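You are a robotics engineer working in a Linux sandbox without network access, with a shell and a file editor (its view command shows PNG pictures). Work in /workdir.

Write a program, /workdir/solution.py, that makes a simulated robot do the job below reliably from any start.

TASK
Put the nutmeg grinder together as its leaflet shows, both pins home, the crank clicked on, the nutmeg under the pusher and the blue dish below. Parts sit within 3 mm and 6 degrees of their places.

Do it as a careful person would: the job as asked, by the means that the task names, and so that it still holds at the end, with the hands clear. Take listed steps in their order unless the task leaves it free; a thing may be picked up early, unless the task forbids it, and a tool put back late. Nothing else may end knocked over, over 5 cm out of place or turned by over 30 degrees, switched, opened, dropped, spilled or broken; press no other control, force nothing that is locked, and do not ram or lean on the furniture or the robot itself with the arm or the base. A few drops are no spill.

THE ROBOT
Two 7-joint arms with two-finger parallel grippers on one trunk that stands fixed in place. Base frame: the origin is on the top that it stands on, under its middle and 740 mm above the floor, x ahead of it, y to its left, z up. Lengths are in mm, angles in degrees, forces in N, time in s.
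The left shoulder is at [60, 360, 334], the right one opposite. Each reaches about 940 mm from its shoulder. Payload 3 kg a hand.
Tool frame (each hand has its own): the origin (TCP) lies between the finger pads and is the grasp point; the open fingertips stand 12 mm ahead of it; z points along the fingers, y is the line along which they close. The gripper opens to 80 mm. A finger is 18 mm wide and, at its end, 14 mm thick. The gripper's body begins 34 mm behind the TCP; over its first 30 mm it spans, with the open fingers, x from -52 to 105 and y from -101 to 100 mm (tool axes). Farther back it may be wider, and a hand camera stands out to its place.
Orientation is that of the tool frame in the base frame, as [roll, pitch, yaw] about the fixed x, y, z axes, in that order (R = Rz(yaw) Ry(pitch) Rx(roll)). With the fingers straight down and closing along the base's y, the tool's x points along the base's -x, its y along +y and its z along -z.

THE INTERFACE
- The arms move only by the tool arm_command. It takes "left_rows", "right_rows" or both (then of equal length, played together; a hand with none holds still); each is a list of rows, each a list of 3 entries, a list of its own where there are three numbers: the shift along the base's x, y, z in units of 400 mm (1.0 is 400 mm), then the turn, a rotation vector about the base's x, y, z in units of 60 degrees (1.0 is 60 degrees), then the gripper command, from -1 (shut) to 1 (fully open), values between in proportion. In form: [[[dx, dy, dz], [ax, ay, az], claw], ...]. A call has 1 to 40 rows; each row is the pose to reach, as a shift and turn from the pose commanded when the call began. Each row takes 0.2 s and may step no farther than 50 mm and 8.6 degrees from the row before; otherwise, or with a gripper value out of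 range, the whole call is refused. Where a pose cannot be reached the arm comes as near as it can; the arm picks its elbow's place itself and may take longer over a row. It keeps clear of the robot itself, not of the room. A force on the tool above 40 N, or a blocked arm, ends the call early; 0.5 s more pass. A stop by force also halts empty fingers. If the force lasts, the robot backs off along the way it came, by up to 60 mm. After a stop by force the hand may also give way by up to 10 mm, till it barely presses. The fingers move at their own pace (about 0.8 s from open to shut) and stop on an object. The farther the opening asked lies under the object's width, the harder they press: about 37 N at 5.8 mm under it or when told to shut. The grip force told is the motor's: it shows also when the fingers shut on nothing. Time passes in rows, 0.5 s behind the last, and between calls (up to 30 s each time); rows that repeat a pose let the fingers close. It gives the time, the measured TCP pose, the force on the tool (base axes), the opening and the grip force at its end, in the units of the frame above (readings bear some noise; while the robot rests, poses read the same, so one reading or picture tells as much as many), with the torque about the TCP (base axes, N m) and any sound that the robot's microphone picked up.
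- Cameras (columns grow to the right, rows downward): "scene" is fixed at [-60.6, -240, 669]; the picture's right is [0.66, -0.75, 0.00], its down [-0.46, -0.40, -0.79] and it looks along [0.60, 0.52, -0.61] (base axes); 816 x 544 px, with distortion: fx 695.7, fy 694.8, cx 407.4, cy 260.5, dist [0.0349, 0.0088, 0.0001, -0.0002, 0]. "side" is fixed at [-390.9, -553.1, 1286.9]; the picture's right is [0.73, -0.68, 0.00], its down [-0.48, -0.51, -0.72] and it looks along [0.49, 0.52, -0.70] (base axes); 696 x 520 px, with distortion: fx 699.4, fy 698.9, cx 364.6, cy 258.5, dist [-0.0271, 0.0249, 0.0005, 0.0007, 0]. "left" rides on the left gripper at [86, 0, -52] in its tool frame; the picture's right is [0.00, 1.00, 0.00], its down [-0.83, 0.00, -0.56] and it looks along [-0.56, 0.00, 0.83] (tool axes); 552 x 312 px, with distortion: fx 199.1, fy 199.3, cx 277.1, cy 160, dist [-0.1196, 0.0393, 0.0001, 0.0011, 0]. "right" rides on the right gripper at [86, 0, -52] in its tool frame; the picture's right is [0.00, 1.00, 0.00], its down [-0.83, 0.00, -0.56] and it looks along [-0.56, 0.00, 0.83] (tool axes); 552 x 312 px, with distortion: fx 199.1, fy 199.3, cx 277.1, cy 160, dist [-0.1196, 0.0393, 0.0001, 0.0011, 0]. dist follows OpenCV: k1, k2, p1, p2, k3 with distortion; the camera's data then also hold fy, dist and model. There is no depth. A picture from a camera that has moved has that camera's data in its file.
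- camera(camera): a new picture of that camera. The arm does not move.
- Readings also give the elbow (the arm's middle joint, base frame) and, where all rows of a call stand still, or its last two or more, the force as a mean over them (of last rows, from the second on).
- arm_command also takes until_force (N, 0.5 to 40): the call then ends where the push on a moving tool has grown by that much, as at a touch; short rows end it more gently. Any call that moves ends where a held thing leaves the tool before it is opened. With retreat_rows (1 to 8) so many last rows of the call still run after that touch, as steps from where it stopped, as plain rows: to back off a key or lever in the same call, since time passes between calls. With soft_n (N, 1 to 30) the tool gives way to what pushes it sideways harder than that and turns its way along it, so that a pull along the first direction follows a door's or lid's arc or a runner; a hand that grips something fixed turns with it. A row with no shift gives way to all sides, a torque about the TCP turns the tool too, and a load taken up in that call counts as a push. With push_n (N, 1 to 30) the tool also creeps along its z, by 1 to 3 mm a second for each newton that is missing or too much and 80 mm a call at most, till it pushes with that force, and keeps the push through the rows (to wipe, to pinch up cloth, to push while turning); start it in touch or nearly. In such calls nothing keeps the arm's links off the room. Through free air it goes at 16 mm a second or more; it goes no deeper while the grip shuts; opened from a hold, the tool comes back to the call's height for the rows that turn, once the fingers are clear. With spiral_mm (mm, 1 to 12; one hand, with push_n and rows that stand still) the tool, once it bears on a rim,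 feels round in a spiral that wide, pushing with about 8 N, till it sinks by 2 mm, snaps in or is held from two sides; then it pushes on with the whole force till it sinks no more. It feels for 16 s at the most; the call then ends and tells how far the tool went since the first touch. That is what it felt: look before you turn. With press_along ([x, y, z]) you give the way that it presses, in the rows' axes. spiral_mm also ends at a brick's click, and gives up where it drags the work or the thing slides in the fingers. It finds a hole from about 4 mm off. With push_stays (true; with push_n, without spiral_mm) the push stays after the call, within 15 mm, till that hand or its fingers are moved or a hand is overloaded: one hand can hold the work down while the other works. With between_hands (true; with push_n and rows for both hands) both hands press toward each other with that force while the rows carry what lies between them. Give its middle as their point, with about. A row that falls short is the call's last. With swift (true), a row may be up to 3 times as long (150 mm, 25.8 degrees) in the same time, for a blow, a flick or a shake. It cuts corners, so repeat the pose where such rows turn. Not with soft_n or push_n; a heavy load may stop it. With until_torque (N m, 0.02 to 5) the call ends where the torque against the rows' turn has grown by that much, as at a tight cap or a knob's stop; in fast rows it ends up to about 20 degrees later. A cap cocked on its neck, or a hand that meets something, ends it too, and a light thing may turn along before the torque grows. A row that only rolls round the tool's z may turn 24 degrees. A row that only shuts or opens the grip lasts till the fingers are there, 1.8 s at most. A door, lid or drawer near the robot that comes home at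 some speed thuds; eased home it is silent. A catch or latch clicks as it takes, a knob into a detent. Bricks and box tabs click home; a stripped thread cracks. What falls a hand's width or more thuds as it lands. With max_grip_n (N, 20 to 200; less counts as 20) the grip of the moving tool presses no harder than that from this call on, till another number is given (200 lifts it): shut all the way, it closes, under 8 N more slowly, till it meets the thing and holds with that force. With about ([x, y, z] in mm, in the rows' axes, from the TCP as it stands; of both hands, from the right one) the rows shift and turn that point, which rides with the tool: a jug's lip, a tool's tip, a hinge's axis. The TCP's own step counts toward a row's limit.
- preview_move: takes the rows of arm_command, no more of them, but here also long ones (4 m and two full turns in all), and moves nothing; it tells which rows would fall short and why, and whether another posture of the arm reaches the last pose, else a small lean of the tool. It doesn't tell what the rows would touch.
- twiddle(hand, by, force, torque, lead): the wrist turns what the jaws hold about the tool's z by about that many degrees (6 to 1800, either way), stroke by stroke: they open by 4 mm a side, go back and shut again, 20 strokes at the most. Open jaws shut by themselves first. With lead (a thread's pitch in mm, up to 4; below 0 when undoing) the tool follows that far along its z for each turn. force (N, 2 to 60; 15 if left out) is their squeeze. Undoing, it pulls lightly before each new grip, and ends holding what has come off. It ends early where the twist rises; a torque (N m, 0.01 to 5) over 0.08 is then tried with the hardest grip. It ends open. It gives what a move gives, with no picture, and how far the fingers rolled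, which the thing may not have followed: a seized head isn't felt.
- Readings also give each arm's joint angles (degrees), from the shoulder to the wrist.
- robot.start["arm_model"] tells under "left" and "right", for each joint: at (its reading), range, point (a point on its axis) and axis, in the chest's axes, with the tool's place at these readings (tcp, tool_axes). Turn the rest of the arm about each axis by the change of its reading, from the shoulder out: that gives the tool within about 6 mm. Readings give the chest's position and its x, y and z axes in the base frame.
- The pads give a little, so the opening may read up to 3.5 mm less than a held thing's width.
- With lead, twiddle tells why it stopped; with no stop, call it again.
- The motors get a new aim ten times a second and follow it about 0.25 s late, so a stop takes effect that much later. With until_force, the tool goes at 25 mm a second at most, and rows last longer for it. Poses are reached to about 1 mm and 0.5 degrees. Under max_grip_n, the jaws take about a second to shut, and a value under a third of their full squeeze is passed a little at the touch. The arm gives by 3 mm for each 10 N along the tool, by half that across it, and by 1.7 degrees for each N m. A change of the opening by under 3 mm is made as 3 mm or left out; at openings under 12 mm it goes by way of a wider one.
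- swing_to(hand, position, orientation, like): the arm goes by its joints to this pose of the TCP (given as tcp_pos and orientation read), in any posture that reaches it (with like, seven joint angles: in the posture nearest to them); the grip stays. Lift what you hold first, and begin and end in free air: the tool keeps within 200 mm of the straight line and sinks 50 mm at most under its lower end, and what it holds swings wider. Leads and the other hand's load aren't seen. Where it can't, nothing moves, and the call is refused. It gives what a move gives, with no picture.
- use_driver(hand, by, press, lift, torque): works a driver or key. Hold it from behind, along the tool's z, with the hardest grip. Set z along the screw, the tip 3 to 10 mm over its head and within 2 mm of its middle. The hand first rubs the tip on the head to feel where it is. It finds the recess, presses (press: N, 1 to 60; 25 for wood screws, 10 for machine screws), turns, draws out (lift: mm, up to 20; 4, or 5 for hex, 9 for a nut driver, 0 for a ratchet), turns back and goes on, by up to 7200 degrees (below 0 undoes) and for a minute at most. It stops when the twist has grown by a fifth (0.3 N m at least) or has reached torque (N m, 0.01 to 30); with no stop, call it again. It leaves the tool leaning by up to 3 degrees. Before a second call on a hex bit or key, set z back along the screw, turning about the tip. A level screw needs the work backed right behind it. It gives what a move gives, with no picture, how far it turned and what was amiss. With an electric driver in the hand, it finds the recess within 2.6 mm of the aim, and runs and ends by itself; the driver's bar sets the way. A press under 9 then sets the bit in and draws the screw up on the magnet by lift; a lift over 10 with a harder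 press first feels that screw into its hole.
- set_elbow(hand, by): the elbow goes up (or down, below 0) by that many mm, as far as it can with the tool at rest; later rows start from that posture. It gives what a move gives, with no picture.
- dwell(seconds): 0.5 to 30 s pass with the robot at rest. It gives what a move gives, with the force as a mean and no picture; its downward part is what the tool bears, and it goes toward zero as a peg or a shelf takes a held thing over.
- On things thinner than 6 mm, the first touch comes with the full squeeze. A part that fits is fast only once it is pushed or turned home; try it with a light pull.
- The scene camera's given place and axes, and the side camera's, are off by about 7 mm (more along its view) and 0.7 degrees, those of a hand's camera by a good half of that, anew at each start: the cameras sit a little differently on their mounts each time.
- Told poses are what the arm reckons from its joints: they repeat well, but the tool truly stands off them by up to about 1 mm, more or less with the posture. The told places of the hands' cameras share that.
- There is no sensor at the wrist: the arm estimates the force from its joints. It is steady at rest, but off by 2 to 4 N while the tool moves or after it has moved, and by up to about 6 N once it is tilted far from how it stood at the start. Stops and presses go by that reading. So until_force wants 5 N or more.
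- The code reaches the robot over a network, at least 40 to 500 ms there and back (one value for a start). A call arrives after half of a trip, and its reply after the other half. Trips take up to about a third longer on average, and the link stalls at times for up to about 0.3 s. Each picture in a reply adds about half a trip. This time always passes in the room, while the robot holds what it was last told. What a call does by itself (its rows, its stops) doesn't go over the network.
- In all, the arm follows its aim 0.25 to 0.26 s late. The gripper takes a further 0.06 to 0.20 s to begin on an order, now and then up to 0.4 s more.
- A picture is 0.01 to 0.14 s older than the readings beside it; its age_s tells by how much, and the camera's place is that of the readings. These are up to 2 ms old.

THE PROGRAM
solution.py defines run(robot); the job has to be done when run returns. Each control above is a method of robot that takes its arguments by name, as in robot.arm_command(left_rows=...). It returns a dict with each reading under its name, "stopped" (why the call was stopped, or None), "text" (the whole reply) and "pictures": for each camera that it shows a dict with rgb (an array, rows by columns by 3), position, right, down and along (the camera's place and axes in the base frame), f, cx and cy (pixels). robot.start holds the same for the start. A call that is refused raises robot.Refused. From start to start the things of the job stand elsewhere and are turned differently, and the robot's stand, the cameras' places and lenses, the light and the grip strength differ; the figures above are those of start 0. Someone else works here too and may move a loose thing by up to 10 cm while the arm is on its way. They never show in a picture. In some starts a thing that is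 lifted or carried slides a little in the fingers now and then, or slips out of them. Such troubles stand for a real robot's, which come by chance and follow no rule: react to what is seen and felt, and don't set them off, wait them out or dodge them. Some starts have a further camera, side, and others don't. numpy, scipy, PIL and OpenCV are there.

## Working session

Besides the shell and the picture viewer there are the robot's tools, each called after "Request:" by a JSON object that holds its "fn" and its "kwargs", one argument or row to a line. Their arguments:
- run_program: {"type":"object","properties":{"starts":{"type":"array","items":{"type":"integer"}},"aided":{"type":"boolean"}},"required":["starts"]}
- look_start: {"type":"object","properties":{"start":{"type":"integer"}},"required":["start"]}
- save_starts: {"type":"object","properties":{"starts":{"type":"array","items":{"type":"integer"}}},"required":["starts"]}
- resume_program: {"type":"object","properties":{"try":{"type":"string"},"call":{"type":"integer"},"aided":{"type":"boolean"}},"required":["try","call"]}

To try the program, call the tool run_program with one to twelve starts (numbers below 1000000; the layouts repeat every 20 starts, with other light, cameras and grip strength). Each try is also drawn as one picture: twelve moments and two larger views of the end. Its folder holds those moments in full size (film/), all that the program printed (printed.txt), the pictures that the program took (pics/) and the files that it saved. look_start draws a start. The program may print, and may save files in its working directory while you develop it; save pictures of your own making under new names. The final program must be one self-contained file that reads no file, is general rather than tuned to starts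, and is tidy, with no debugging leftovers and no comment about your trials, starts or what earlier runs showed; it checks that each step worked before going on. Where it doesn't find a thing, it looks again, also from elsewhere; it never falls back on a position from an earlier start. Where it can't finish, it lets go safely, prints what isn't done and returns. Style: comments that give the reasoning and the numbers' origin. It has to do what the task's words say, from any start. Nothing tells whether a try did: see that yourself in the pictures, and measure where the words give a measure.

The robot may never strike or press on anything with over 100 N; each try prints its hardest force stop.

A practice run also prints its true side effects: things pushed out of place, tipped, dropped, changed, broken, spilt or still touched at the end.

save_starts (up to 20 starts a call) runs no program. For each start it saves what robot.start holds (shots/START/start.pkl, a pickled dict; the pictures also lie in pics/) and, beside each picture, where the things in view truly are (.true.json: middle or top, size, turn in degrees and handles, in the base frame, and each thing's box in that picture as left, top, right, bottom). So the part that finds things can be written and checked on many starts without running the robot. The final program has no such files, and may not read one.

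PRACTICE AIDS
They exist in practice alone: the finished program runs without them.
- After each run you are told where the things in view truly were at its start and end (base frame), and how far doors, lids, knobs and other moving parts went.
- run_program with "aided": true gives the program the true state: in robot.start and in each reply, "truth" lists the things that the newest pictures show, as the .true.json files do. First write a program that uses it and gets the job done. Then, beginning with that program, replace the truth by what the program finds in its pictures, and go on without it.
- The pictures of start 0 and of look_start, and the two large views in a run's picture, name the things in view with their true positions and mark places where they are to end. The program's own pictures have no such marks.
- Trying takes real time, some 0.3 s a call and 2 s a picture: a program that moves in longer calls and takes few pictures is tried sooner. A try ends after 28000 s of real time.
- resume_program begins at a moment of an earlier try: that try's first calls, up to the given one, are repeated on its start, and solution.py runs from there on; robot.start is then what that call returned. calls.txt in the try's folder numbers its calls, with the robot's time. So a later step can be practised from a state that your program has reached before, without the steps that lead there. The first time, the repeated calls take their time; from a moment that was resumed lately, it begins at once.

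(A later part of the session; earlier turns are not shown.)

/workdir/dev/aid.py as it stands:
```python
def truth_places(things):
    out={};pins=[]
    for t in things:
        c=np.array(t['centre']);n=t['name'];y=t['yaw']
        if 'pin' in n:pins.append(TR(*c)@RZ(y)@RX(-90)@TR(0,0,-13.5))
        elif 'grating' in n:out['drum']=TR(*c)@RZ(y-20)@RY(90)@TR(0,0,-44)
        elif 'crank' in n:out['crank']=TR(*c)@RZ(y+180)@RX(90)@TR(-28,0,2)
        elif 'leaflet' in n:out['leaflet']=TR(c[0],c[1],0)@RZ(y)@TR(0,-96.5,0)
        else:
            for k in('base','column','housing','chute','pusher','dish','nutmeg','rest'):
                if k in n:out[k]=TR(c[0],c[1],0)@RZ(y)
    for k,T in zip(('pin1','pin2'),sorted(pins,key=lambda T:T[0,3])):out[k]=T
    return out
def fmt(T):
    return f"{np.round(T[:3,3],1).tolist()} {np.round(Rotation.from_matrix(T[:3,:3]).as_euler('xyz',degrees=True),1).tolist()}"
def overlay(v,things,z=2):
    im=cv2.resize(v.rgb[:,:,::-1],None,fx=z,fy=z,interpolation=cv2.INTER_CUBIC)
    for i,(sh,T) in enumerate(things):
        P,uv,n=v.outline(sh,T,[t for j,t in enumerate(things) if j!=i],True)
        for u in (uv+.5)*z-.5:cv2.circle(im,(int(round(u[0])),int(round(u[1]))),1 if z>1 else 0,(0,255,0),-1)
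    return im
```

Request:
{"fn": "run_program", "kwargs": {
  "starts": [0,1,2,3,4,5,6,7,8,9,10,11],
  "aided": true
}}

```text
start 0: the program ran to its end; ended at 3212 s after 1208 calls; force stops 0; side effects: none; picture: runs/058_start0/film.png
truly, at the start (base frame, mm): iron grinder base middle [438.0, 352.0, 20.0], turned 0.0 degrees; square column middle [305.0, 348.0, 40.0], turned 3.0 degrees; lock pin middle [385.0, 148.0, 19.0], turned 11.0 degrees; grinder housing middle [184.0, 179.0, 47.0], turned -108.0 degrees; lock pin middle [434.0, 157.0, 19.0], turned 11.0 degrees; grating drum middle [505.0, 185.0, 39.0], turned -149.0 degrees; feed chute middle [656.0, 302.0, 21.0], turned 90.0 degrees; round nutmeg middle [228.0, 291.0, 11.0], turned 177.0 degrees; wooden pusher middle [355.0, 443.0, 30.0], turned 177.0 degrees; blue catch dish middle [568.0, 309.0, 12.0], turned -136.0 degrees; red grinder crank middle [265.0, 178.0, 14.0], turned -90.0 degrees; grinder leaflet middle [452.0, 581.0, 133.0], turned 0.0 degrees; drum rest middle [446.0, 174.0, 11.0], turned 11.0 degrees
truly, at the end (base frame, mm): iron grinder base middle [438.0, 352.0, 20.0], turned 0.0 degrees; square column middle [405.0, 351.0, 56.0], turned 0.0 degrees; lock pin middle [404.0, 343.0, 29.0], turned 0.0 degrees; grinder housing middle [402.0, 352.0, 119.0], turned 0.0 degrees; lock pin middle [404.0, 343.0, 83.0], turned 0.0 degrees; grating drum middle [401.0, 352.0, 124.0], turned -42.0 degrees; feed chute middle [656.0, 302.0, 21.0], turned 90.0 degrees; round nutmeg middle [228.0, 291.0, 11.0], turned 177.0 degrees; wooden pusher middle [355.0, 443.0, 30.0], turned 177.0 degrees; blue catch dish middle [568.0, 309.0, 12.0], turned -136.0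 degrees; red grinder crank middle [279.0, 175.0, 15.0], turned -75.0 degrees
crank: the crank slipped out of the fingers
crank: not found: crank
crank: not found: crank
crank: not found: crank
crank: not found: crank
crank: not found: crank
crank: not found: crank
crank: not found: crank
crank: not found: crank
crank: not found: crank
crank: not found: crank
crank: not found: crank
Not finished: crank failed 12 times. Still to be put in: crank, chute, nutmeg, pusher, dish.

start 1: the program ran to its end; ended at 810 s after 428 calls; force stops 0; side effects: none; picture: runs/058_start1/film.png
truly, at the start (base frame, mm): iron grinder base middle [433.0, 438.0, 20.0], turned -90.0 degrees; square column middle [195.0, 451.0, 40.0], turned -121.0 degrees; lock pin middle [418.0, 267.0, 19.0], turned 0.0 degrees; grinder housing middle [280.0, 418.0, 47.0], turned -80.0 degrees; lock pin middle [468.0, 267.0, 19.0], turned 0.0 degrees; grating drum middle [543.0, 282.0, 39.0], turned -160.0 degrees; feed chute middle [583.0, 497.0, 21.0], turned 6.0 degrees; round nutmeg middle [337.0, 228.0, 11.0], turned -141.0 degrees; wooden pusher middle [563.0, 383.0, 30.0], turned 100.0 degrees; blue catch dish middle [640.0, 418.0, 12.0], turned -56.0 degrees; red grinder crank middle [272.0, 296.0, 14.0], turned -89.0 degrees; grinder leaflet middle [396.0, 647.0, 133.0], turned -2.0 degrees; drum rest middle [483.0, 282.0, 11.0], turned 0.0 degrees
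truly, at the end (base frame, mm): iron grinder base middle [433.0, 438.0, 20.0], turned -2.0 degrees; square column middle [399.0, 440.0, 56.0], turned 178.0 degrees; lock pin middle [418.0, 267.0, 19.0], turned 0.0 degrees; grinder housing middle [219.0, 502.0, 27.0], turned -81.0 degrees; lock pin middle [399.0, 431.0, 29.0], turned -2.0 degrees; grating drum middle [543.0, 282.0, 39.0], turned -157.0 degrees; feed chute middle [583.0, 497.0, 21.0], turned 6.0 degrees; round nutmeg middle [337.0, 228.0, 11.0], turned -141.0 degrees; wooden pusher middle [563.0, 383.0, 30.0], turned 100.0 degrees; blue catch dish middle [640.0, 418.0, 12.0], turned -56.0 degrees; red grinder crank middle [272.0, 296.0, 14.0], turned -89.0 degrees
housing: the housing slipped out of the fingers
housing: the housing lay where no hand could take it
housing: the hands have no room for it
housing: the hands have no room for it
housing: the hands have no room for it
housing: the hands have no room for it
housing: the hands have no room for it
housing: the hands have no room for it
housing: the hands have no room for it
housing: the hands have no room for it
housing: the hands have no room for it
housing: the hands have no room for it
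Not finished: housing failed 12 times. Still to be put in: housing, pin2, drum, crank, chute, nutmeg, pusher, dish.

start 2: the program ran to its end; ended at 5369 s after 2299 calls; force stops 0; side effects: none; picture: runs/058_start2/film.png
truly, at the start (base frame, mm): iron grinder base middle [365.0, 346.0, 20.0], turned 139.0 degrees; square column middle [198.0, 375.0, 40.0], turned -179.0 degrees; lock pin middle [412.0, 158.0, 19.0], turned 2.0 degrees; grinder housing middle [173.0, 231.0, 47.0], turned -96.0 degrees; lock pin middle [462.0, 159.0, 19.0], turned 2.0 degrees; grating drum middle [537.0, 176.0, 39.0], turned -158.0 degrees; feed chute middle [638.0, 117.0, 21.0], turned -89.0 degrees; round nutmeg middle [170.0, 134.0, 11.0], turned 114.0 degrees; wooden pusher middle [689.0, 405.0, 30.0], turned -67.0 degrees; blue catch dish middle [618.0, 364.0, 12.0], turned -168.0 degrees; red grinder crank middle [263.0, 152.0, 14.0], turned -89.0 degrees; grinder leaflet middle [452.0, 560.0, 133.0], turned 0.0 degrees; drum rest middle [477.0, 174.0, 11.0], turned 2.0 degrees
truly, at the end (base frame, mm): iron grinder base middle [386.0, 347.0, 20.0], turned 0.0 degrees; square column middle [352.0, 347.0, 56.0], turned 180.0 degrees; lock pin middle [352.0, 337.0, 29.0], turned 1.0 degrees; grinder housing middle [350.0, 347.0, 119.0], turned 0.0 degrees; lock pin middle [352.0, 338.0, 83.0], turned 0.0 degrees; grating drum middle [350.0, 347.0, 124.0], turned -90.0 degrees; feed chute middle [352.0, 348.0, 175.0], turned 180.0 degrees; round nutmeg middle [353.0, 348.0, 157.0], turned 113.0 degrees; wooden pusher middle [609.0, 357.0, 31.0], turned -60.0 degrees; blue catch dish middle [618.0, 364.0, 12.0], turned -169.0 degrees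; red grinder crank middle [298.0, 347.0, 96.0], turned 68.0 degrees
drum: the drum slipped out of the fingers
crank: the crank slipped out of the fingers
chute: the chute slipped out of the fingers
pusher: the pusher slipped out of the fingers
pusher: not found: dish, pusher
pusher: not found: dish, pusher
pusher: not found: dish, pusher
pusher: not found: dish, pusher
pusher: not found: pusher
pusher: not found: dish, pusher
pusher: not found: pusher
pusher: not found: dish, pusher
pusher: not found: pusher
pusher: not found: dish, pusher
pusher: not found: pusher
Not finished: pusher failed 12 times. Still to be put in: pusher, dish.

start 3: the program crashed; ended at 422 s after 246 calls; force stops 0; side effects: none; picture: runs/058_start3/film.png
truly, at the start (base frame, mm): iron grinder base middle [380.0, 453.0, 20.0], turned 88.0 degrees; square column middle [250.0, 443.0, 40.0], turned 125.0 degrees; lock pin middle [398.0, 257.0, 19.0], turned 3.0 degrees; grinder housing middle [174.0, 522.0, 47.0], turned -99.0 degrees; lock pin middle [447.0, 259.0, 19.0], turned 3.0 degrees; grating drum middle [522.0, 277.0, 39.0], turned -157.0 degrees; feed chute middle [666.0, 389.0, 21.0], turned 123.0 degrees; round nutmeg middle [635.0, 249.0, 11.0], turned 8.0 degrees; wooden pusher middle [617.0, 483.0, 30.0], turned -121.0 degrees; blue catch dish middle [513.0, 400.0, 12.0], turned -55.0 degrees; red grinder crank middle [265.0, 322.0, 14.0], turned -111.0 degrees; grinder leaflet middle [473.0, 670.0, 133.0], turned 4.0 degrees; drum rest middle [462.0, 274.0, 11.0], turned 3.0 degrees
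truly, at the end (base frame, mm): iron grinder base middle [397.0, 493.0, 20.0], turned 3.0 degrees; square column middle [364.0, 491.0, 56.0], turned 3.0 degrees; lock pin middle [364.0, 482.0, 29.0], turned 3.0 degrees; grinder housing middle [188.0, 566.0, 27.0], turned -61.0 degrees; lock pin middle [447.0, 259.0, 19.0], turned 3.0 degrees; grating drum middle [522.0, 277.0, 39.0], turned -154.0 degrees; feed chute middle [666.0, 389.0, 21.0], turned 123.0 degrees; round nutmeg middle [635.0, 249.0, 11.0], turned 8.0 degrees; wooden pusher middle [617.0, 483.0, 30.0], turned -121.0 degrees; blue catch dish middle [513.0, 400.0, 12.0], turned -55.0 degrees; red grinder crank middle [265.0, 322.0, 14.0], turned -111.0 degrees; grinder leaflet middle [473.0, 671.0, 133.0], turned 3.0 degrees
housing: the housing slipped out of the fingers
solution.py:1848: UserWarning: Gimbal lock detected. Setting third angle to zero since it is not possible to uniquely determine all angles.
  if self.locate(name, sorted(bodies, key=lambda body: -body.score), known, aside):
housing: the left arm finds no clear way
Traceback (most recent call last):
  File "solution.py", line 2489, in run
    try:_run(robot)
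        ~~~~^^^^^^^
  File "solution.py", line 2422, in run
    job.work()
    ~~~~~~~~^^
  File "solution.py", line 2399, in work
    self.attempt(name, self.do_step, name)
    ~~~~~~~~~~~~^^^^^^^^^^^^^^^^^^^^^^^^^^
  File "solution.py", line 2371, in attempt
    self.recover()
    ~~~~~~~~~~~~^^
  File "solution.py", line 2364, in recover
    self.look_round((self.tries - 1) % 2)
    ~~~~~~~~~~~~~~~^^^^^^^^^^^^^^^^^^^^^^
  File "solution.py", line 1837, in look_round
    self.search(views, aside + more, bool(more))
    ~~~~~~~~~~~^^^^^^^^^^^^^^^^^^^^^^^^^^^^^^^^^
  File "solution.py", line 1846, in search
    bodies = candidates(name, slices, known, flat_poses(name))
  File "solution.py", line 876, in candidates
    guesses = sorted((guess for lying, period in poses for guess in slices.guesses(name, lying, period)), key=lambda guess: -guess[0])
  File "solution.py", line 876, in <genexpr>
    guesses = sorted((guess for lying, period in poses for guess in slices.guesses(name, lying, period)), key=lambda guess: -guess[0])
                                                                    ~~~~~~~~~~~~~~^^^^^^^^^^^^^^^^^^^^^
  File "solution.py", line 733, in guesses
    score = self.gather([(0, float(a.real), p) for a, p in zip(w, Q)] + [(1, float(a.imag), p) for a, p in zip(w, Q)])
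  File "solution.py", line 714, in gather
    part += weight * self[int(round(z / LEVEL))][layer][max(i, 0):rows + min(i, 0), max(j, 0):columns + min(j, 0)]
                     ~~~~^^^^^^^^^^^^^^^^^^^^^^^
  File "solution.py", line 702, in __getitem__
    layers = np.stack([edges.real, edges.imag, *colours]) / count
                      ^^^^^^^^^^^^^^^^^^^^^^^^^^^^^^^^^^
TypeError: Value after * must be an iterable, not int

start 4: the program ran to its end; ended at 1400 s after 664 calls; force stops 0; side effects: none; picture: runs/058_start4/film.png
truly, at the start (base frame, mm): iron grinder base middle [396.0, 313.0, 20.0], turned -4.0 degrees; square column middle [265.0, 282.0, 40.0], turned 33.0 degrees; lock pin middle [427.0, 154.0, 19.0], turned 1.0 degrees; grinder housing middle [192.0, 266.0, 47.0], turned -170.0 degrees; lock pin middle [477.0, 155.0, 19.0], turned 1.0 degrees; grating drum middle [552.0, 170.0, 39.0], turned -159.0 degrees; feed chute middle [526.0, 295.0, 21.0], turned 55.0 degrees; round nutmeg middle [238.0, 149.0, 11.0], turned 119.0 degrees; wooden pusher middle [598.0, 317.0, 30.0], turned -32.0 degrees; blue catch dish middle [682.0, 348.0, 12.0], turned 124.0 degrees; red grinder crank middle [294.0, 184.0, 14.0], turned -87.0 degrees; drum rest middle [492.0, 169.0, 11.0], turned 1.0 degrees; grinder leaflet middle [445.0, 554.0, 133.0], turned 0.0 degrees
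truly, at the end (base frame, mm): iron grinder base middle [396.0, 313.0, 20.0], turned -4.0 degrees; square column middle [363.0, 315.0, 56.0], turned -4.0 degrees; lock pin middle [362.0, 306.0, 29.0], turned -12.0 degrees; grinder housing middle [360.0, 316.0, 119.0], turned -4.0 degrees; lock pin middle [362.0, 307.0, 83.0], turned -4.0 degrees; grating drum middle [360.0, 316.0, 124.0], turned 0.0 degrees; feed chute middle [526.0, 295.0, 21.0], turned 55.0 degrees; round nutmeg middle [238.0, 149.0, 11.0], turned 119.0 degrees; wooden pusher middle [598.0, 317.0, 30.0], turned -32.0 degrees; blue catch dish middle [682.0, 348.0, 12.0], turned 124.0 degrees; red grinder crank middle [223.0, 310.0, 14.0], turned 159.0 degrees
pin1: the pin1 slipped out of the fingers
crank: the crank slipped out of the fingers
crank: the hands have no room for it
crank: the hands have no room for it
crank: the hands have no room for it
crank: the hands have no room for it
crank: the hands have no room for it
crank: the hands have no room for it
crank: the hands have no room for it
crank: the hands have no room for it
crank: the hands have no room for it
crank: the hands have no room for it
crank: the hands have no room for it
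Not finished: crank failed 12 times. Still to be put in: crank, chute, nutmeg, pusher, dish.

start 5: the program crashed; ended at 380 s after 205 calls; force stops 0; side effects: none; picture: runs/058_start5/film.png
truly, at the start (base frame, mm): iron grinder base middle [465.0, 355.0, 20.0], turned 2.0 degrees; square column middle [209.0, 343.0, 40.0], turned 177.0 degrees; lock pin middle [382.0, 156.0, 19.0], turned -2.0 degrees; grinder housing middle [313.0, 404.0, 47.0], turned -64.0 degrees; lock pin middle [432.0, 155.0, 19.0], turned -2.0 degrees; grating drum middle [507.0, 167.0, 39.0], turned -161.0 degrees; feed chute middle [325.0, 322.0, 21.0], turned 75.0 degrees; round nutmeg middle [532.0, 270.0, 11.0], turned 108.0 degrees; wooden pusher middle [588.0, 416.0, 30.0], turned -3.0 degrees; blue catch dish middle [625.0, 311.0, 12.0], turned -129.0 degrees; red grinder crank middle [246.0, 227.0, 14.0], turned -91.0 degrees; grinder leaflet middle [398.0, 576.0, 133.0], turned 2.0 degrees; drum rest middle [447.0, 169.0, 11.0], turned -2.0 degrees
truly, at the end (base frame, mm): iron grinder base middle [465.0, 355.0, 20.0], turned 2.0 degrees; square column middle [431.0, 354.0, 56.0], turned -178.0 degrees; lock pin middle [382.0, 156.0, 19.0], turned -2.0 degrees; grinder housing middle [282.0, 432.0, 47.0], turned 0.0 degrees; lock pin middle [478.0, 236.0, 19.0], turned 77.0 degrees; grating drum middle [508.0, 167.0, 39.0], turned 89.0 degrees; feed chute middle [325.0, 322.0, 21.0], turned 75.0 degrees; round nutmeg middle [532.0, 270.0, 11.0], turned 108.0 degrees; wooden pusher middle [588.0, 416.0, 30.0], turned -3.0 degrees; blue catch dish middle [625.0, 311.0, 12.0], turned -129.0 degrees; red grinder crank middle [246.0,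 227.0, 14.0], turned -91.0 degrees
column: the column slipped out of the fingers
pin1: the pin1 slipped out of the fingers
Traceback (most recent call last):
  File "solution.py", line 2489, in run
    try:_run(robot)
        ~~~~^^^^^^^
  File "solution.py", line 2422, in run
    job.work()
    ~~~~~~~~^^
  File "solution.py", line 2399, in work
    self.attempt(name, self.do_step, name)
    ~~~~~~~~~~~~^^^^^^^^^^^^^^^^^^^^^^^^^^
  File "solution.py", line 2372, in attempt
    return step(*arguments)
  File "solution.py", line 2322, in do_step
    self.inspect(name, self.left if name in self.built else self.bring(name), home=not pushed)
                                                            ~~~~~~~~~~^^^^^^
  File "solution.py", line 2246, in bring
    plan = self.plan(lambda places: plan_step(self.arms, name, places), self.places["base"])
  File "solution.py", line 2205, in plan
    aside = plan_aside(self.arms, planner, self.places, self.steps_left(), site)
  File "solution.py", line 1657, in plan_aside
    plan = plan_stopover(arms, name, spots, goals, places) if goals else plan
           ~~~~~~~~~~~~~^^^^^^^^^^^^^^^^^^^^^^^^^^^^^^^^^^
  File "solution.py", line 1578, in plan_stopover
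    roomy = spots[np.argsort(-air_round(name, spots, without(places, ["rest"]), 90), kind="stable")[[0, 4, 8]]]
                  ~~~~~~~~~~~~~~~~~~~~~~~~~~~~~~~~~~~~~~~~~~~~~~~~~~~~~~~~~~~~~~~~~~~~~~~~~~~~~~~~~^^^^^^^^^^^
IndexError: index 8 is out of bounds for axis 0 with size 5

start 6: the program ran to its end; ended at 1219 s after 440 calls; force stops 0; side effects: none; picture: runs/058_start6/film.png
truly, at the start (base frame, mm): iron grinder base middle [380.0, 332.0, 20.0], turned 173.0 degrees; square column middle [199.0, 280.0, 40.0], turned -41.0 degrees; lock pin middle [432.0, 162.0, 19.0], turned -3.0 degrees; grinder housing middle [234.0, 376.0, 47.0], turned 165.0 degrees; lock pin middle [482.0, 159.0, 19.0], turned -3.0 degrees; grating drum middle [558.0, 170.0, 39.0], turned -162.0 degrees; feed chute middle [401.0, 428.0, 21.0], turned 2.0 degrees; round nutmeg middle [215.0, 134.0, 11.0], turned -159.0 degrees; wooden pusher middle [546.0, 439.0, 30.0], turned 162.0 degrees; blue catch dish middle [577.0, 363.0, 12.0], turned -173.0 degrees; red grinder crank middle [323.0, 151.0, 14.0], turned -101.0 degrees; grinder leaflet middle [468.0, 574.0, 133.0], turned -2.0 degrees; drum rest middle [498.0, 173.0, 11.0], turned -3.0 degrees
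truly, at the end (base frame, mm): iron grinder base middle [420.0, 332.0, 20.0], turned -2.0 degrees; square column middle [386.0, 333.0, 56.0], turned -2.0 degrees; lock pin middle [386.0, 324.0, 29.0], turned -2.0 degrees; grinder housing middle [220.0, 421.0, 27.0], turned -135.0 degrees; lock pin middle [483.0, 159.0, 19.0], turned -3.0 degrees; grating drum middle [558.0, 170.0, 39.0], turned 93.0 degrees; feed chute middle [552.0, 279.0, 21.0], turned -45.0 degrees; round nutmeg middle [215.0, 134.0, 11.0], turned -159.0 degrees; wooden pusher middle [546.0, 439.0, 30.0], turned 162.0 degrees; blue catch dish middle [577.0, 363.0, 12.0], turned -173.0 degrees; red grinder crank middle [323.0, 151.0, 14.0], turned -101.0 degrees
column: the column has slid in the fingers
housing: the housing slipped out of the fingers
housing: the hands have no room for it
housing: the hands have no room for it
housing: the hands have no room for it
housing: the hands have no room for it
housing: the hands have no room for it
housing: the hands have no room for it
housing: the hands have no room for it
housing: the hands have no room for it
housing: the hands have no room for it
housing: the hands have no room for it
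housing: the hands have no room for it
Not finished: housing failed 12 times. Still to be put in: housing, pin2, drum, crank, chute, nutmeg, pusher, dish.

start 7: the program ran to its end; ended at 1463 s after 834 calls; force stops 0; side effects: none; picture: runs/058_start7/film.png
truly, at the start (base frame, mm): iron grinder base middle [425.0, 376.0, 20.0], turned -10.0 degrees; square column middle [271.0, 382.0, 40.0], turned 24.0 degrees; lock pin middle [385.0, 147.0, 19.0], turned -1.0 degrees; grinder housing middle [219.0, 306.0, 47.0], turned -47.0 degrees; lock pin middle [435.0, 146.0, 19.0], turned -1.0 degrees; grating drum middle [510.0, 159.0, 39.0], turned -161.0 degrees; feed chute middle [405.0, 264.0, 21.0], turned 175.0 degrees; round nutmeg middle [330.0, 278.0, 11.0], turned -146.0 degrees; wooden pusher middle [545.0, 280.0, 30.0], turned -38.0 degrees; blue catch dish middle [656.0, 344.0, 12.0], turned 180.0 degrees; red grinder crank middle [243.0, 161.0, 14.0], turned -86.0 degrees; grinder leaflet middle [433.0, 570.0, 133.0], turned 0.0 degrees; drum rest middle [450.0, 160.0, 11.0], turned -1.0 degrees
truly, at the end (base frame, mm): iron grinder base middle [425.0, 376.0, 20.0], turned -10.0 degrees; square column middle [391.0, 382.0, 56.0], turned -10.0 degrees; lock pin middle [390.0, 373.0, 29.0], turned -10.0 degrees; grinder housing middle [389.0, 382.0, 119.0], turned -10.0 degrees; lock pin middle [389.0, 372.0, 83.0], turned -10.0 degrees; grating drum middle [389.0, 382.0, 124.0], turned 80.0 degrees; feed chute middle [391.0, 381.0, 175.0], turned 80.0 degrees; round nutmeg middle [390.0, 377.0, 157.0], turned -158.0 degrees; wooden pusher middle [391.0, 382.0, 197.0], turned -10.0 degrees; blue catch dish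 middle [458.0, 370.0, 23.0], turned 20.0 degrees; red grinder crank middle [338.0, 391.0, 96.0], turned 35.0 degrees
column: the column slipped out of the fingers
drum: the drum slipped out of the fingers
chute: the chute slipped out of the fingers
chute: the chute slipped out of the fingers
nutmeg: the nutmeg slipped out of the fingers

start 8: the program ran to its end; ended at 1817 s after 1044 calls; force stops 0; side effects: none; picture: runs/058_start8/film.png
truly, at the start (base frame, mm): iron grinder base middle [445.0, 473.0, 20.0], turned -7.0 degrees; square column middle [187.0, 469.0, 40.0], turned -9.0 degrees; lock pin middle [431.0, 242.0, 19.0], turned 1.0 degrees; grinder housing middle [282.0, 468.0, 47.0], turned 119.0 degrees; lock pin middle [481.0, 243.0, 19.0], turned 1.0 degrees; grating drum middle [556.0, 258.0, 39.0], turned -159.0 degrees; feed chute middle [578.0, 431.0, 21.0], turned -79.0 degrees; round nutmeg middle [339.0, 247.0, 11.0], turned 112.0 degrees; wooden pusher middle [600.0, 515.0, 30.0], turned -53.0 degrees; blue catch dish middle [705.0, 342.0, 12.0], turned -61.0 degrees; red grinder crank middle [231.0, 331.0, 14.0], turned -57.0 degrees; grinder leaflet middle [426.0, 673.0, 133.0], turned -3.0 degrees; drum rest middle [496.0, 257.0, 11.0], turned 1.0 degrees
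truly, at the end (base frame, mm): iron grinder base middle [445.0, 473.0, 20.0], turned -7.0 degrees; square column middle [411.0, 478.0, 56.0], turned -7.0 degrees; lock pin middle [410.0, 468.0, 29.0], turned -8.0 degrees; grinder housing middle [410.0, 478.0, 119.0], turned -6.0 degrees; lock pin middle [411.0, 469.0, 83.0], turned 167.0 degrees; grating drum middle [409.0, 479.0, 124.0], turned 85.0 degrees; feed chute middle [412.0, 478.0, 175.0], turned -96.0 degrees; round nutmeg middle [77.0, 260.0, 11.0], turned 123.0 degrees; wooden pusher middle [600.0, 515.0, 30.0], turned -53.0 degrees; blue catch dish middle [667.0, 305.0, 12.0], turned -67.0 degrees; red grinder crank middle [358.0, 484.0, 96.0], turned -74.0 degrees
pin2: the pin2 slipped out of the fingers
chute: the chute slipped out of the fingers
nutmeg: the nutmeg slipped out of the fingers
nutmeg: not found: nutmeg
nutmeg: the left arm did not get where it was sent (out of reach)
nutmeg: the hands have no room for it
nutmeg: the hands have no room for it
nutmeg: the hands have no room for it
nutmeg: the hands have no room for it
nutmeg: the hands have no room for it
nutmeg: the hands have no room for it
nutmeg: the hands have no room for it
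nutmeg: the hands have no room for it
nutmeg: the hands have no room for it
Not finished: nutmeg failed 12 times. Still to be put in: nutmeg, pusher, dish.

start 9: the program ran to its end; ended at 1254 s after 695 calls; force stops 0; side effects: none; picture: runs/058_start9/film.png
truly, at the start (base frame, mm): iron grinder base middle [433.0, 300.0, 20.0], turned -170.0 degrees; square column middle [279.0, 239.0, 40.0], turned 159.0 degrees; lock pin middle [389.0, 113.0, 19.0], turned -3.0 degrees; grinder housing middle [191.0, 270.0, 47.0], turned -152.0 degrees; lock pin middle [439.0, 110.0, 19.0], turned -3.0 degrees; grating drum middle [514.0, 119.0, 39.0], turned -163.0 degrees; feed chute middle [642.0, 295.0, 21.0], turned 62.0 degrees; round nutmeg middle [666.0, 127.0, 11.0], turned 178.0 degrees; wooden pusher middle [566.0, 296.0, 30.0], turned -175.0 degrees; blue catch dish middle [672.0, 387.0, 12.0], turned -100.0 degrees; red grinder crank middle [241.0, 89.0, 14.0], turned -86.0 degrees; grinder leaflet middle [399.0, 512.0, 133.0], turned 5.0 degrees; drum rest middle [455.0, 123.0, 11.0], turned -3.0 degrees
truly, at the end (base frame, mm): iron grinder base middle [431.0, 300.0, 20.0], turned 5.0 degrees; square column middle [397.0, 297.0, 56.0], turned -175.0 degrees; lock pin middle [398.0, 287.0, 83.0], turned -168.0 degrees; grinder housing middle [395.0, 297.0, 119.0], turned 4.0 degrees; lock pin middle [397.0, 287.0, 29.0], turned 5.0 degrees; grating drum middle [395.0, 297.0, 124.0], turned 94.0 degrees; feed chute middle [398.0, 296.0, 175.0], turned 94.0 degrees; round nutmeg middle [398.0, 293.0, 157.0], turned 60.0 degrees; wooden pusher middle [398.0, 297.0, 197.0], turned 94.0 degrees; blue catch dish middle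 [463.0, 302.0, 23.0], turned -96.0 degrees; red grinder crank middle [344.0, 293.0, 97.0], turned 44.0 degrees
housing: the housing slipped out of the fingers
pin2: the pin2 slipped out of the fingers

start 10: the program ran to its end; ended at 1840 s after 1049 calls; force stops 0; side effects: none; picture: runs/058_start10/film.png
truly, at the start (base frame, mm): iron grinder base middle [446.0, 387.0, 20.0], turned -10.0 degrees; square column middle [312.0, 348.0, 40.0], turned -148.0 degrees; lock pin middle [412.0, 190.0, 19.0], turned 5.0 degrees; grinder housing middle [166.0, 239.0, 47.0], turned 161.0 degrees; lock pin middle [462.0, 195.0, 19.0], turned 5.0 degrees; grating drum middle [535.0, 216.0, 39.0], turned -155.0 degrees; feed chute middle [661.0, 178.0, 21.0], turned 41.0 degrees; round nutmeg middle [613.0, 416.0, 11.0], turned 113.0 degrees; wooden pusher middle [600.0, 321.0, 30.0], turned 149.0 degrees; blue catch dish middle [699.0, 388.0, 12.0], turned -42.0 degrees; red grinder crank middle [294.0, 205.0, 14.0], turned -73.0 degrees; grinder leaflet middle [438.0, 566.0, 133.0], turned 0.0 degrees; drum rest middle [476.0, 210.0, 11.0], turned 5.0 degrees
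truly, at the end (base frame, mm): iron grinder base middle [424.0, 381.0, 20.0], turned 0.0 degrees; square column middle [390.0, 382.0, 56.0], turned 180.0 degrees; lock pin middle [391.0, 372.0, 29.0], turned -1.0 degrees; grinder housing middle [388.0, 382.0, 119.0], turned 0.0 degrees; lock pin middle [390.0, 373.0, 83.0], turned 0.0 degrees; grating drum middle [388.0, 382.0, 124.0], turned -90.0 degrees; feed chute middle [390.0, 382.0, 175.0], turned 89.0 degrees; round nutmeg middle [393.0, 378.0, 157.0], turned 21.0 degrees; wooden pusher middle [390.0, 383.0, 197.0], turned 89.0 degrees; blue catch dish middle [458.0, 380.0, 24.0], turned -103.0 degrees; red grinder crank middle [337.0, 383.0, 96.0], turned -87.0 degrees
looking: the base has moved between the pictures
housing: the housing slipped out of the fingers
drum: the drum slipped out of the fingers
crank: the crank slipped out of the fingers
crank: the crank lay where no hand could take it
crank: the hand has no room to bring the crank in
crank: the right arm finds no clear way

start 11: the program ran to its end; ended at 1095 s after 660 calls; force stops 0; side effects: none; picture: runs/058_start11/film.png
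truly, at the start (base frame, mm): iron grinder base middle [369.0, 245.0, 20.0], turned -25.0 degrees; square column middle [190.0, 165.0, 40.0], turned 31.0 degrees; lock pin middle [418.0, 67.0, 19.0], turned 0.0 degrees; grinder housing middle [216.0, 292.0, 47.0], turned 39.0 degrees; lock pin middle [468.0, 67.0, 19.0], turned 0.0 degrees; grating drum middle [543.0, 82.0, 39.0], turned -160.0 degrees; feed chute middle [583.0, 311.0, 21.0], turned 24.0 degrees; round nutmeg middle [668.0, 122.0, 11.0], turned -106.0 degrees; wooden pusher middle [583.0, 235.0, 30.0], turned 119.0 degrees; blue catch dish middle [656.0, 56.0, 12.0], turned -177.0 degrees; red grinder crank middle [260.0, 83.0, 14.0], turned -82.0 degrees; grinder leaflet middle [460.0, 464.0, 133.0], turned 2.0 degrees; drum rest middle [483.0, 82.0, 11.0], turned 0.0 degrees
truly, at the end (base frame, mm): iron grinder base middle [369.0, 245.0, 20.0], turned -25.0 degrees; square column middle [338.0, 259.0, 56.0], turned 155.0 degrees; lock pin middle [335.0, 250.0, 83.0], turned -24.0 degrees; grinder housing middle [337.0, 259.0, 119.0], turned -25.0 degrees; lock pin middle [334.0, 250.0, 29.0], turned -24.0 degrees; grating drum middle [336.0, 259.0, 124.0], turned 65.0 degrees; feed chute middle [339.0, 258.0, 175.0], turned -115.0 degrees; round nutmeg middle [342.0, 261.0, 157.0], turned -132.0 degrees; wooden pusher middle [338.0, 258.0, 197.0], turned 65.0 degrees; blue catch dish middle [399.0, 231.0, 23.0], turned -141.0 degrees; red grinder crank middle [289.0, 281.0, 97.0], turned 33.0 degrees
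pin1: the pin1 slipped out of the fingers
housing: the housing slipped out of the fingers
```

```bash
cd /workdir; for r in 0 1 3 4 6; do echo "=== $r"; grep -A14 "^DROP" runs/058_start$r/dbg.txt | grep -c . ; grep "^DROP\|^TROUBLE\|^locate\|^  close\|TRUE\|^refound\|^nudge\|^take\|no way\|barred" runs/058_start$r/dbg.txt | awk '/^DROP/{p=1} p' | cut -c1-200 | head -24; done
```

```text
=== 0
15
DROP crank 2 18 [290. 199.  71.]
TROUBLE crank the crank slipped out of the fingers 355
locate crank [(0.35, [277.0, 181.0, 14.0]), (0.35, [276.0, 181.0, 14.0]), (0.23, [293.0, 181.0, 14.0]), (0.14, [716.0, 141.0, 14.0])]
  close [285. 199.  14.] 3 None
  TRUE crank [279.0, 175.0, 15.0] yaw -75.0 tilt 157 [-24.0, 54.0]
locate crank [(0.34, [277.0, 181.0, 13.0]), (0.33, [277.0, 180.0, 13.0]), (0.33, [277.0, 181.0, 13.0]), (0.33, [278.0, 181.0, 14.0])]
  close [285. 199.  14.] 3 None
  TRUE crank [279.0, 175.0, 15.0] yaw -75.0 tilt 157 [-24.0, 54.0]
locate crank [(0.34, [277.0, 181.0, 14.0]), (0.34, [277.0, 180.0, 13.0]), (0.34, [277.0, 181.0, 13.0]), (0.34, [277.0, 181.0, 14.0])]
  close [285. 199.  14.] 3 None
  TRUE crank [279.0, 175.0, 15.0] yaw -75.0 tilt 157 [-24.0, 54.0]
TROUBLE crank not found: crank 438
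locate crank [(0.31, [276.0, 181.0, 14.0]), (0.29, [277.0, 181.0, 14.0]), (0.22, [292.0, 185.0, 14.0]), (0.16, [261.0, 180.0, 14.0])]
  close [285. 199.  14.] 3 None
  TRUE crank [279.0, 175.0, 15.0] yaw -75.0 tilt 157 [-24.0, 54.0]
locate crank [(0.34, [275.0, 180.0, 14.0]), (0.33, [279.0, 181.0, 14.0]), (0.33, [279.0, 181.0, 13.0]), (0.33, [279.0, 181.0, 13.0])]
  close [285. 199.  14.] 3 None
  TRUE crank [279.0, 175.0, 15.0] yaw -75.0 tilt 157 [-24.0, 54.0]
locate crank [(0.34, [279.0, 181.0, 13.0]), (0.34, [278.0, 181.0, 15.0]), (0.34, [275.0, 180.0, 14.0]), (0.34, [278.0, 181.0, 15.0])]
  close [285. 199.  14.] 3 None
  TRUE crank [279.0, 175.0, 15.0] yaw -75.0 tilt 157 [-24.0, 54.0]
TROUBLE crank not found: crank 514
locate crank [(0.35, [277.0, 181.0, 14.0]), (0.35, [276.0, 181.0, 14.0]), (0.23, [294.0, 181.0, 14.0]), (0.15, [717.0, 139.0, 14.0])]
  close [285. 199.  14.] 3 None
=== 1
15
DROP housing 13 53 [342. 497. 148.]
TROUBLE housing the housing slipped out of the fingers 208
locate housing [(0.58, [282.0, 512.0, 28.0]), (0.52, [282.0, 511.0, 28.0]), (0.35, [284.0, 513.0, 26.0]), (0.24, [595.0, 39.0, 28.0])]
  close [282. 512.  28.] 3 (0.6, [282.0, 512.0, 28.0])
  TRUE housing [289.0, 513.0, 27.0] yaw -91.0 tilt 84 [-6.0, 60.0]
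refound housing [335.1, 510.1, 21.7] [83.0, -0.0, -90.9]
nudge housing ('left', np.float64(1.0), '[358.1, 515.0, 32.9] [-180.0, -15.0, -90.0]', array([-1.,  0.,  0.]))
TROUBLE housing the housing lay where no hand could take it 242
locate housing [(0.53, [212.0, 499.0, 28.0]), (0.48, [212.0, 497.0, 28.0]), (0.36, [213.0, 500.0, 26.0]), (0.26, [239.0, 505.0, 28.0])]
  close [212. 499.  28.] 3 (0.58, [213.0, 499.0, 28.0])
  TRUE housing [219.0, 502.0, 27.0] yaw -81.0 tilt 84 [-6.0, 60.0]
refound housing [265.2, 507.4, 21.7] [83.0, -0.0, -80.3]
nudge housing None
TROUBLE housing the hands have no room for it 267
nudge housing None
TROUBLE housing the hands have no room for it 285
nudge housing None
TROUBLE housing the hands have no room for it 301
nudge housing None
TROUBLE housing the hands have no room for it 318
nudge housing None
TROUBLE housing the hands have no room for it 336
nudge housing None
TROUBLE housing the hands have no room for it 355
=== 3
15
DROP housing 15 27 [255. 512. 136.]
TROUBLE housing the housing slipped out of the fingers 197
locate housing [(0.55, [184.0, 578.0, 28.0]), (0.47, [183.0, 581.0, 26.0]), (0.36, [185.0, 581.0, 28.0]), (0.34, [183.0, 579.0, 28.0])]
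  close [184. 578.  28.] 3 (0.57, [185.0, 578.0, 28.0])
  TRUE housing [190.0, 571.0, 27.0] yaw -60.0 tilt 90 [0.0, 54.0]
refound housing [217.4, 535.6, 28.8] [-52.2, -90.0, 0.0]
take housing left 3.9 0 [164.6, 603.5, 28.8] [180.0, 20.0, 127.8] -> [517.0, 506.0, 86.0] [180.0, -70.0, 90.0]
   no way left 39.3 [ 7.7 29.4] [ -68.    5.   -0.  168.   45.   25. -164.] [  3.  23.  -0. 135. -79.  72. -24.] [ -37.    6.  -30.  167.   50.   27. -168.]
TROUBLE housing the left arm finds no clear way 240
   no way left 33.5 [ 4.3 40. ] [ -71.    1.   -0.  167.   32.   29. -161.] [ 30. -11.  -0. 141.  17.  81.  23.] [ -37.    1.  -34.  167.   33.   30. -162.]
   no way left 37.3 [ 4.3 40. ] [ -71.    1.   -0.  167.   32.   29. -161.] [ 30. -14.  -0. 137.  16.  88.  25.] [ -37.    1.  -34.  167.   33.   30. -162.]
   no way left 42.3 [ 4.3 40. ] [ -71.    1.   -0.  167.   32.   29. -161.] [ 29. -17.  -0. 132.  16.  96.  26.] [ -37.    1.  -34.  167.   33.   30. -162.]
   no way left 67.8 [ 4.3 40. ] [ -71.    1.   -0.  167.   32.   29. -161.] [ 39.  17.  -0. 106. -17.  87. -26.] [ -37.    1.  -34.  167.   33.   30. -162.]
   no way left 67.5 [ 4.3 40. ] [ -71.    1.   -0.  167.   32.   29. -161.] [ 39.  14.  -0. 103. -17.  94. -27.] [ -37.    1.  -34.  167.   33.   30. -162.]
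   no way left 62.6 [ 4.3 40. ] [ -71.    1.   -0.  167.   32.   29. -161.] [ 40.  12.  -0.  98. -17. 100. -29.] [ -37.    1.  -34.  167.   33.   30. -162.]
   no way left 33.8 [ 4.3 40. ] [ -71.    1.   -0.  167.   32.   29. -161.] [ 27.  10.  -0. 122. -49.  39. -86.] [ -37.    1.  -34.  167.   33.   30. -162.]
   no way left 38.3 [ 4.3 40. ] [ -71.    1.   -0.  167.   32.   29. -161.] [ 28.   6.  -0. 120. -44.  43. -92.] [ -37.    1.  -34.  167.   33.   30. -162.]
   no way left 43.3 [ 4.3 40. ] [ -71.    1.   -0.  167.   32.   29. -161.] [ 29.   3.  -0. 117. -40.  48. -97.] [ -37.    1.  -34.  167.   33.   30. -162.]
   no way left 10.9 [ 4.3 40. ] [ -71.    1.   -0.  167.   32.   29. -161.] [   3.    1.   -0.  138.  -54.   16. -108.] [ -37.    1.  -34.  167.   33.   30. -162.]
   no way left 15.9 [ 4.3 40. ] [ -71.    1.   -0.  167.   32.   29. -161.] [   5.   -5.   -0.  138.  -42.   21. -119.] [ -37.    1.  -34.  167.   33.   30. -162.]
   no way left 21.9 [ 4.3 40. ] [ -71.    1.   -0.  167.   32.   29. -161.] [   6.  -10.   -0.  135.  -33.   27. -127.] [ -37.    1.  -34.  167.   33.   30. -162.]
   no way left 35.2 [ 4.3 40. ] [ -71.    1.   -0.  167.   32.   29. -161.] [ 23.  -7.  -0. 139. -34.  67. -48.] [ -37.    1.  -34.  167.   33.   30. -162.]
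   no way left 38.3 [ 4.3 40. ] [ -71.    1.   -0.  167.   32.   29. -161.] [ 24. -11.  -0. 136. -32.  73. -52.] [ -37.    1.  -34.  167.   33.   30. -162.]
   no way left 42.5 [ 4.3 40. ] [ -71.    1.   -0.  167.   32.   29. -161.] [ 24. -14.  -0. 131. -31.  80. -55.] [ -37.    1.  -34.  167.   33.   30. -162.]
=== 4
31
DROP pin1 2 11 [428. 164.  72.]
TROUBLE pin1 the pin1 slipped out of the fingers 112
locate pin1 [(0.51, [414.0, 170.0, 19.0]), (0.31, [415.0, 135.0, 56.0]), (0.3, [381.0, 128.0, 19.0]), (0.19, [477.0, 165.0, 25.0])]
  close [414. 170.  19.] 3 (0.5, [414.0, 170.0, 18.0])
  TRUE pin1 [414.0, 160.0, 19.0] yaw 95.0 tilt 90 [10.0, 28.0]
  TRUE pin1 [477.0, 155.0, 19.0] yaw 1.0 tilt 90 [10.0, 28.0]
refound pin1 [414.8, 146.4, 18.0] [-90.3, 0.4, 3.1]
take pin1 left 8.0 0 [415.8, 129.0, 26.0] [-179.6, -4.7, 93.0] -> [656.0, 266.0, 17.0] [180.0, -5.0, 180.0]
take pin1 left 1.2 0 [655.1, 265.5, 17.0] [-180.0, -35.0, -179.5] -> [360.0, 275.6, 37.0] [-180.0, -35.0, 86.4]
take housing right 8.0 0 [189.8, 265.5, 86.0] [180.0, -25.0, -169.4] -> [364.1, 314.4, 158.8] [-179.4, -24.7, -3.3]
take pin2 left 5.6 8 [477.7, 123.2, 27.0] [180.0, -55.0, 92.0] -> [360.7, 268.8, 90.5] [179.2, -55.2, 87.4]
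take drum left 8.0 19 [578.7, 170.5, 40.0] [180.0, -35.0, -179.0] -> [406.3, 312.2, 125.6] [-179.7, -34.8, 175.9]
take crank right 5.0 0 [282.8, 210.8, 17.4] [-180.0, -12.0, 2.7] -> [302.8, 369.3, 147.0] [-159.6, -11.2, -7.3]
DROP crank 14 18 [286. 321. 192.]
TROUBLE crank the crank slipped out of the fingers 439
locate crank [(0.57, [228.0, 309.0, 14.0]), (0.33, [228.0, 309.0, 14.0]), (0.17, [459.0, 79.0, 14.0]), (0.15, [463.0, 79.0, 14.0])]
  close [228. 309.  14.] 3 (0.53, [228.0, 309.0, 14.0])
  TRUE crank [223.0, 310.0, 14.0] yaw 159.0 tilt 90 [0.0, 28.0]
refound crank [196.9, 317.9, 14.0] [90.0, -0.0, -21.1]
  barred left [253.0, 309.2, 17.2] [180.0, -24.0, 68.9]
  barred left [254.0, 311.9, 16.8] [180.0, -36.0, 68.9]
  barred left [194.2, 307.2, 21.9] [-180.0, 10.0, -21.1]
  barred right [193.6, 307.4, 17.9] [-180.0, 10.0, -21.1]
  barred left [253.0, 309.2, 17.2] [-180.0, 24.0, -111.1]
=== 6
0
```

```bash
cd /workdir/dev; export OMP_NUM_THREADS=1 OPENBLAS_NUM_THREADS=1; cat cl.py lg.py; grep -n "^  close" -B4 ../runs/058_start0/dbg.txt | head -12 | cut -c1-150;  grep "^DROP\|^TROUBLE\|^locate\|^  close\|TRUE\|^refound\|^nudge\|^take\|no way\|barred" ../runs/058_start6/dbg.txt | cut -c1-200 | head -24
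```

```text
# close-up events of aided runs: (run, name, point, look indices, truths)
from lg import *
import re,ast
def events(pattern):
    out=[]
    for d in sorted(glob.glob(f'/workdir/runs/{pattern}')):
        if not glob.glob(d+'/log.pkl'):continue
        run=re.sub(r'.*/0*(\d+)_start(\d+)',r'\1_\2',d);looks=[];name=None;ev=None
        for l in open(d+'/dbg.txt'):
            m=re.match(r'  \[look (\d+)',l)
            if m:looks.append(int(m[1]))
            if l.startswith('locate'):name=l.split()[1];survey=looks[-6:]
            m=re.match(r'  close \[(.*?)\] (\d+)',l)
            if m and int(m[2]):ev=dict(run=run,name=name,point=np.array(m[1].split(),float),looks=looks[-int(m[2]):],survey=survey,true=[]);out.append(ev)
            m=re.match(r'  TRUE \w+ (\[.*?\]) yaw (\S+) tilt (\S+)',l)
            if m and ev:ev['true'].append((np.array(ast.literal_eval(m[1])),float(m[2]),float(m[3])))
    return out
if __name__=='__main__':
    for i,e in enumerate(events(sys.argv[1])):
        t=min(e['true'],key=lambda t:np.linalg.norm(t[0]-e['point'])) if e['true'] else None
        print(i,e['run'],e['name'],e['point'],e['looks'],t)
import sys;sys.path.insert(0,'/workdir/dev')
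from core import *
exec(open('/workdir/dev/aid.py').read())
import pickle,glob
def load(run):
    r=str(run).split('_');d=glob.glob(f'/workdir/runs/{int(r[0]):03d}_'+('start'+r[1] if r[1:] else '*'))[0];out=[]
    for tag,pic,tool,w,places,ld,grip,fix in pickle.load(open(d+'/log.pkl','rb')):
        m=Mount(.2,.05);m.fix=fix;m.kept=fix.copy();v=View(pic,m,tool,w,[(SHAPES[ld],tool@grip)] if ld else []);v.load=ld;P=dict(places)
        if ld:P[ld]=tool@grip
        out.append((tag,v,P))
    return out
if __name__=='__main__':
    L=load(sys.argv[1])
    if len(sys.argv)<3:print([(i,l[0][:20]) for i,l in enumerate(L)])
    else:
        z=float(sys.argv[3]) if len(sys.argv)>3 else 1.4
        ims=[]
        for i in map(int,sys.argv[2].split(',')):
            tag,v,P=L[i];im=overlay(v,[(SHAPES[k],T) for k,T in P.items()],2) if len(sys.argv)<5 else cv2.resize(v.rgb[:,:,::-1],None,fx=2,fy=2,interpolation=cv2.INTER_CUBIC)
            im=cv2.resize(im[:,150:-150],None,fx=z/2,fy=z/2,interpolation=cv2.INTER_AREA);cv2.putText(im,f'{i} {tag}',(5,20),0,.6,(255,0,255),2);ims.append(im)
        n=3 if z<1.6 else 2
        while len(ims)%n and len(ims)>n:ims.append(ims[0]*0)
        cv2.imwrite('/workdir/pics/a.png',np.vstack([np.hstack(ims[k:k+n]) for k in range(0,len(ims),n)]))
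402-locate crank [(0.35, [277.0, 181.0, 14.0]), (0.35, [276.0, 181.0, 14.0]), (0.23, [293.0, 181.0, 14.0]), (0.14, [716.0, 141.0, 14.0])]
403-  [look 64 call 381 t 570]
404-  [look 65 call 385 t 576]
405-  [look 66 call 388 t 580]
406:  close [285. 199.  14.] 3 None
--
414-locate crank [(0.34, [277.0, 181.0, 13.0]), (0.33, [277.0, 180.0, 13.0]), (0.33, [277.0, 181.0, 13.0]), (0.33, [278.0, 181.0, 14.0])]
415-  [look 73 call 405 t 655]
416-  [look 74 call 407 t 658]
417-  [look 75 call 409 t 660]
418:  close [285. 199.  14.] 3 None
--
take base left 8.0 0 [414.2, 327.4, 32.0] [180.0, -15.0, -97.1] -> [386.0, 333.2, 32.0] [180.0, -15.0, 88.0]
take chute left 8.0 0 [400.7, 428.8, 32.0] [180.0, -15.0, -87.7] -> [551.0, 279.0, 32.0] [-180.0, -15.0, -135.0]
take column left 8.0 0 [198.7, 280.0, 70.0] [-180.0, -55.0, 139.5] -> [387.0, 332.5, 86.0] [180.0, -55.0, 178.1]
TROUBLE column the column has slid in the fingers 107
take column left 8.0 0 [199.7, 279.6, 70.0] [-180.0, -55.0, 138.8] -> [386.4, 332.8, 86.0] [-180.0, -55.0, 178.1]
take pin1 left 5.5 0 [431.0, 130.4, 27.0] [-180.0, -50.0, 86.4] -> [385.4, 292.7, 37.0] [180.0, -50.0, 88.1]
take housing right 8.0 0 [232.3, 376.7, 86.0] [180.0, -35.0, 165.5] -> [387.3, 331.1, 159.2] [-178.9, -34.7, -2.5]
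TROUBLE housing the housing slipped out of the fingers 240
locate housing [(0.51, [214.0, 425.0, 28.0]), (0.4, [216.0, 426.0, 28.0]), (0.27, [235.0, 405.0, 28.0]), (0.26, [268.0, 50.0, 28.0])]
  close [214. 425.  28.] 2 (0.61, [215.0, 424.0, 28.0])
  TRUE housing [220.0, 421.0, 27.0] yaw -135.0 tilt 84 [-6.0, 60.0]
refound housing [251.6, 386.3, 21.7] [83.0, 0.0, -135.0]
nudge housing None
TROUBLE housing the hands have no room for it 265
nudge housing None
TROUBLE housing the hands have no room for it 281
nudge housing None
TROUBLE housing the hands have no room for it 298
nudge housing None
TROUBLE housing the hands have no room for it 315
nudge housing None
TROUBLE housing the hands have no room for it 332
nudge housing None
TROUBLE housing the hands have no room for it 349
```

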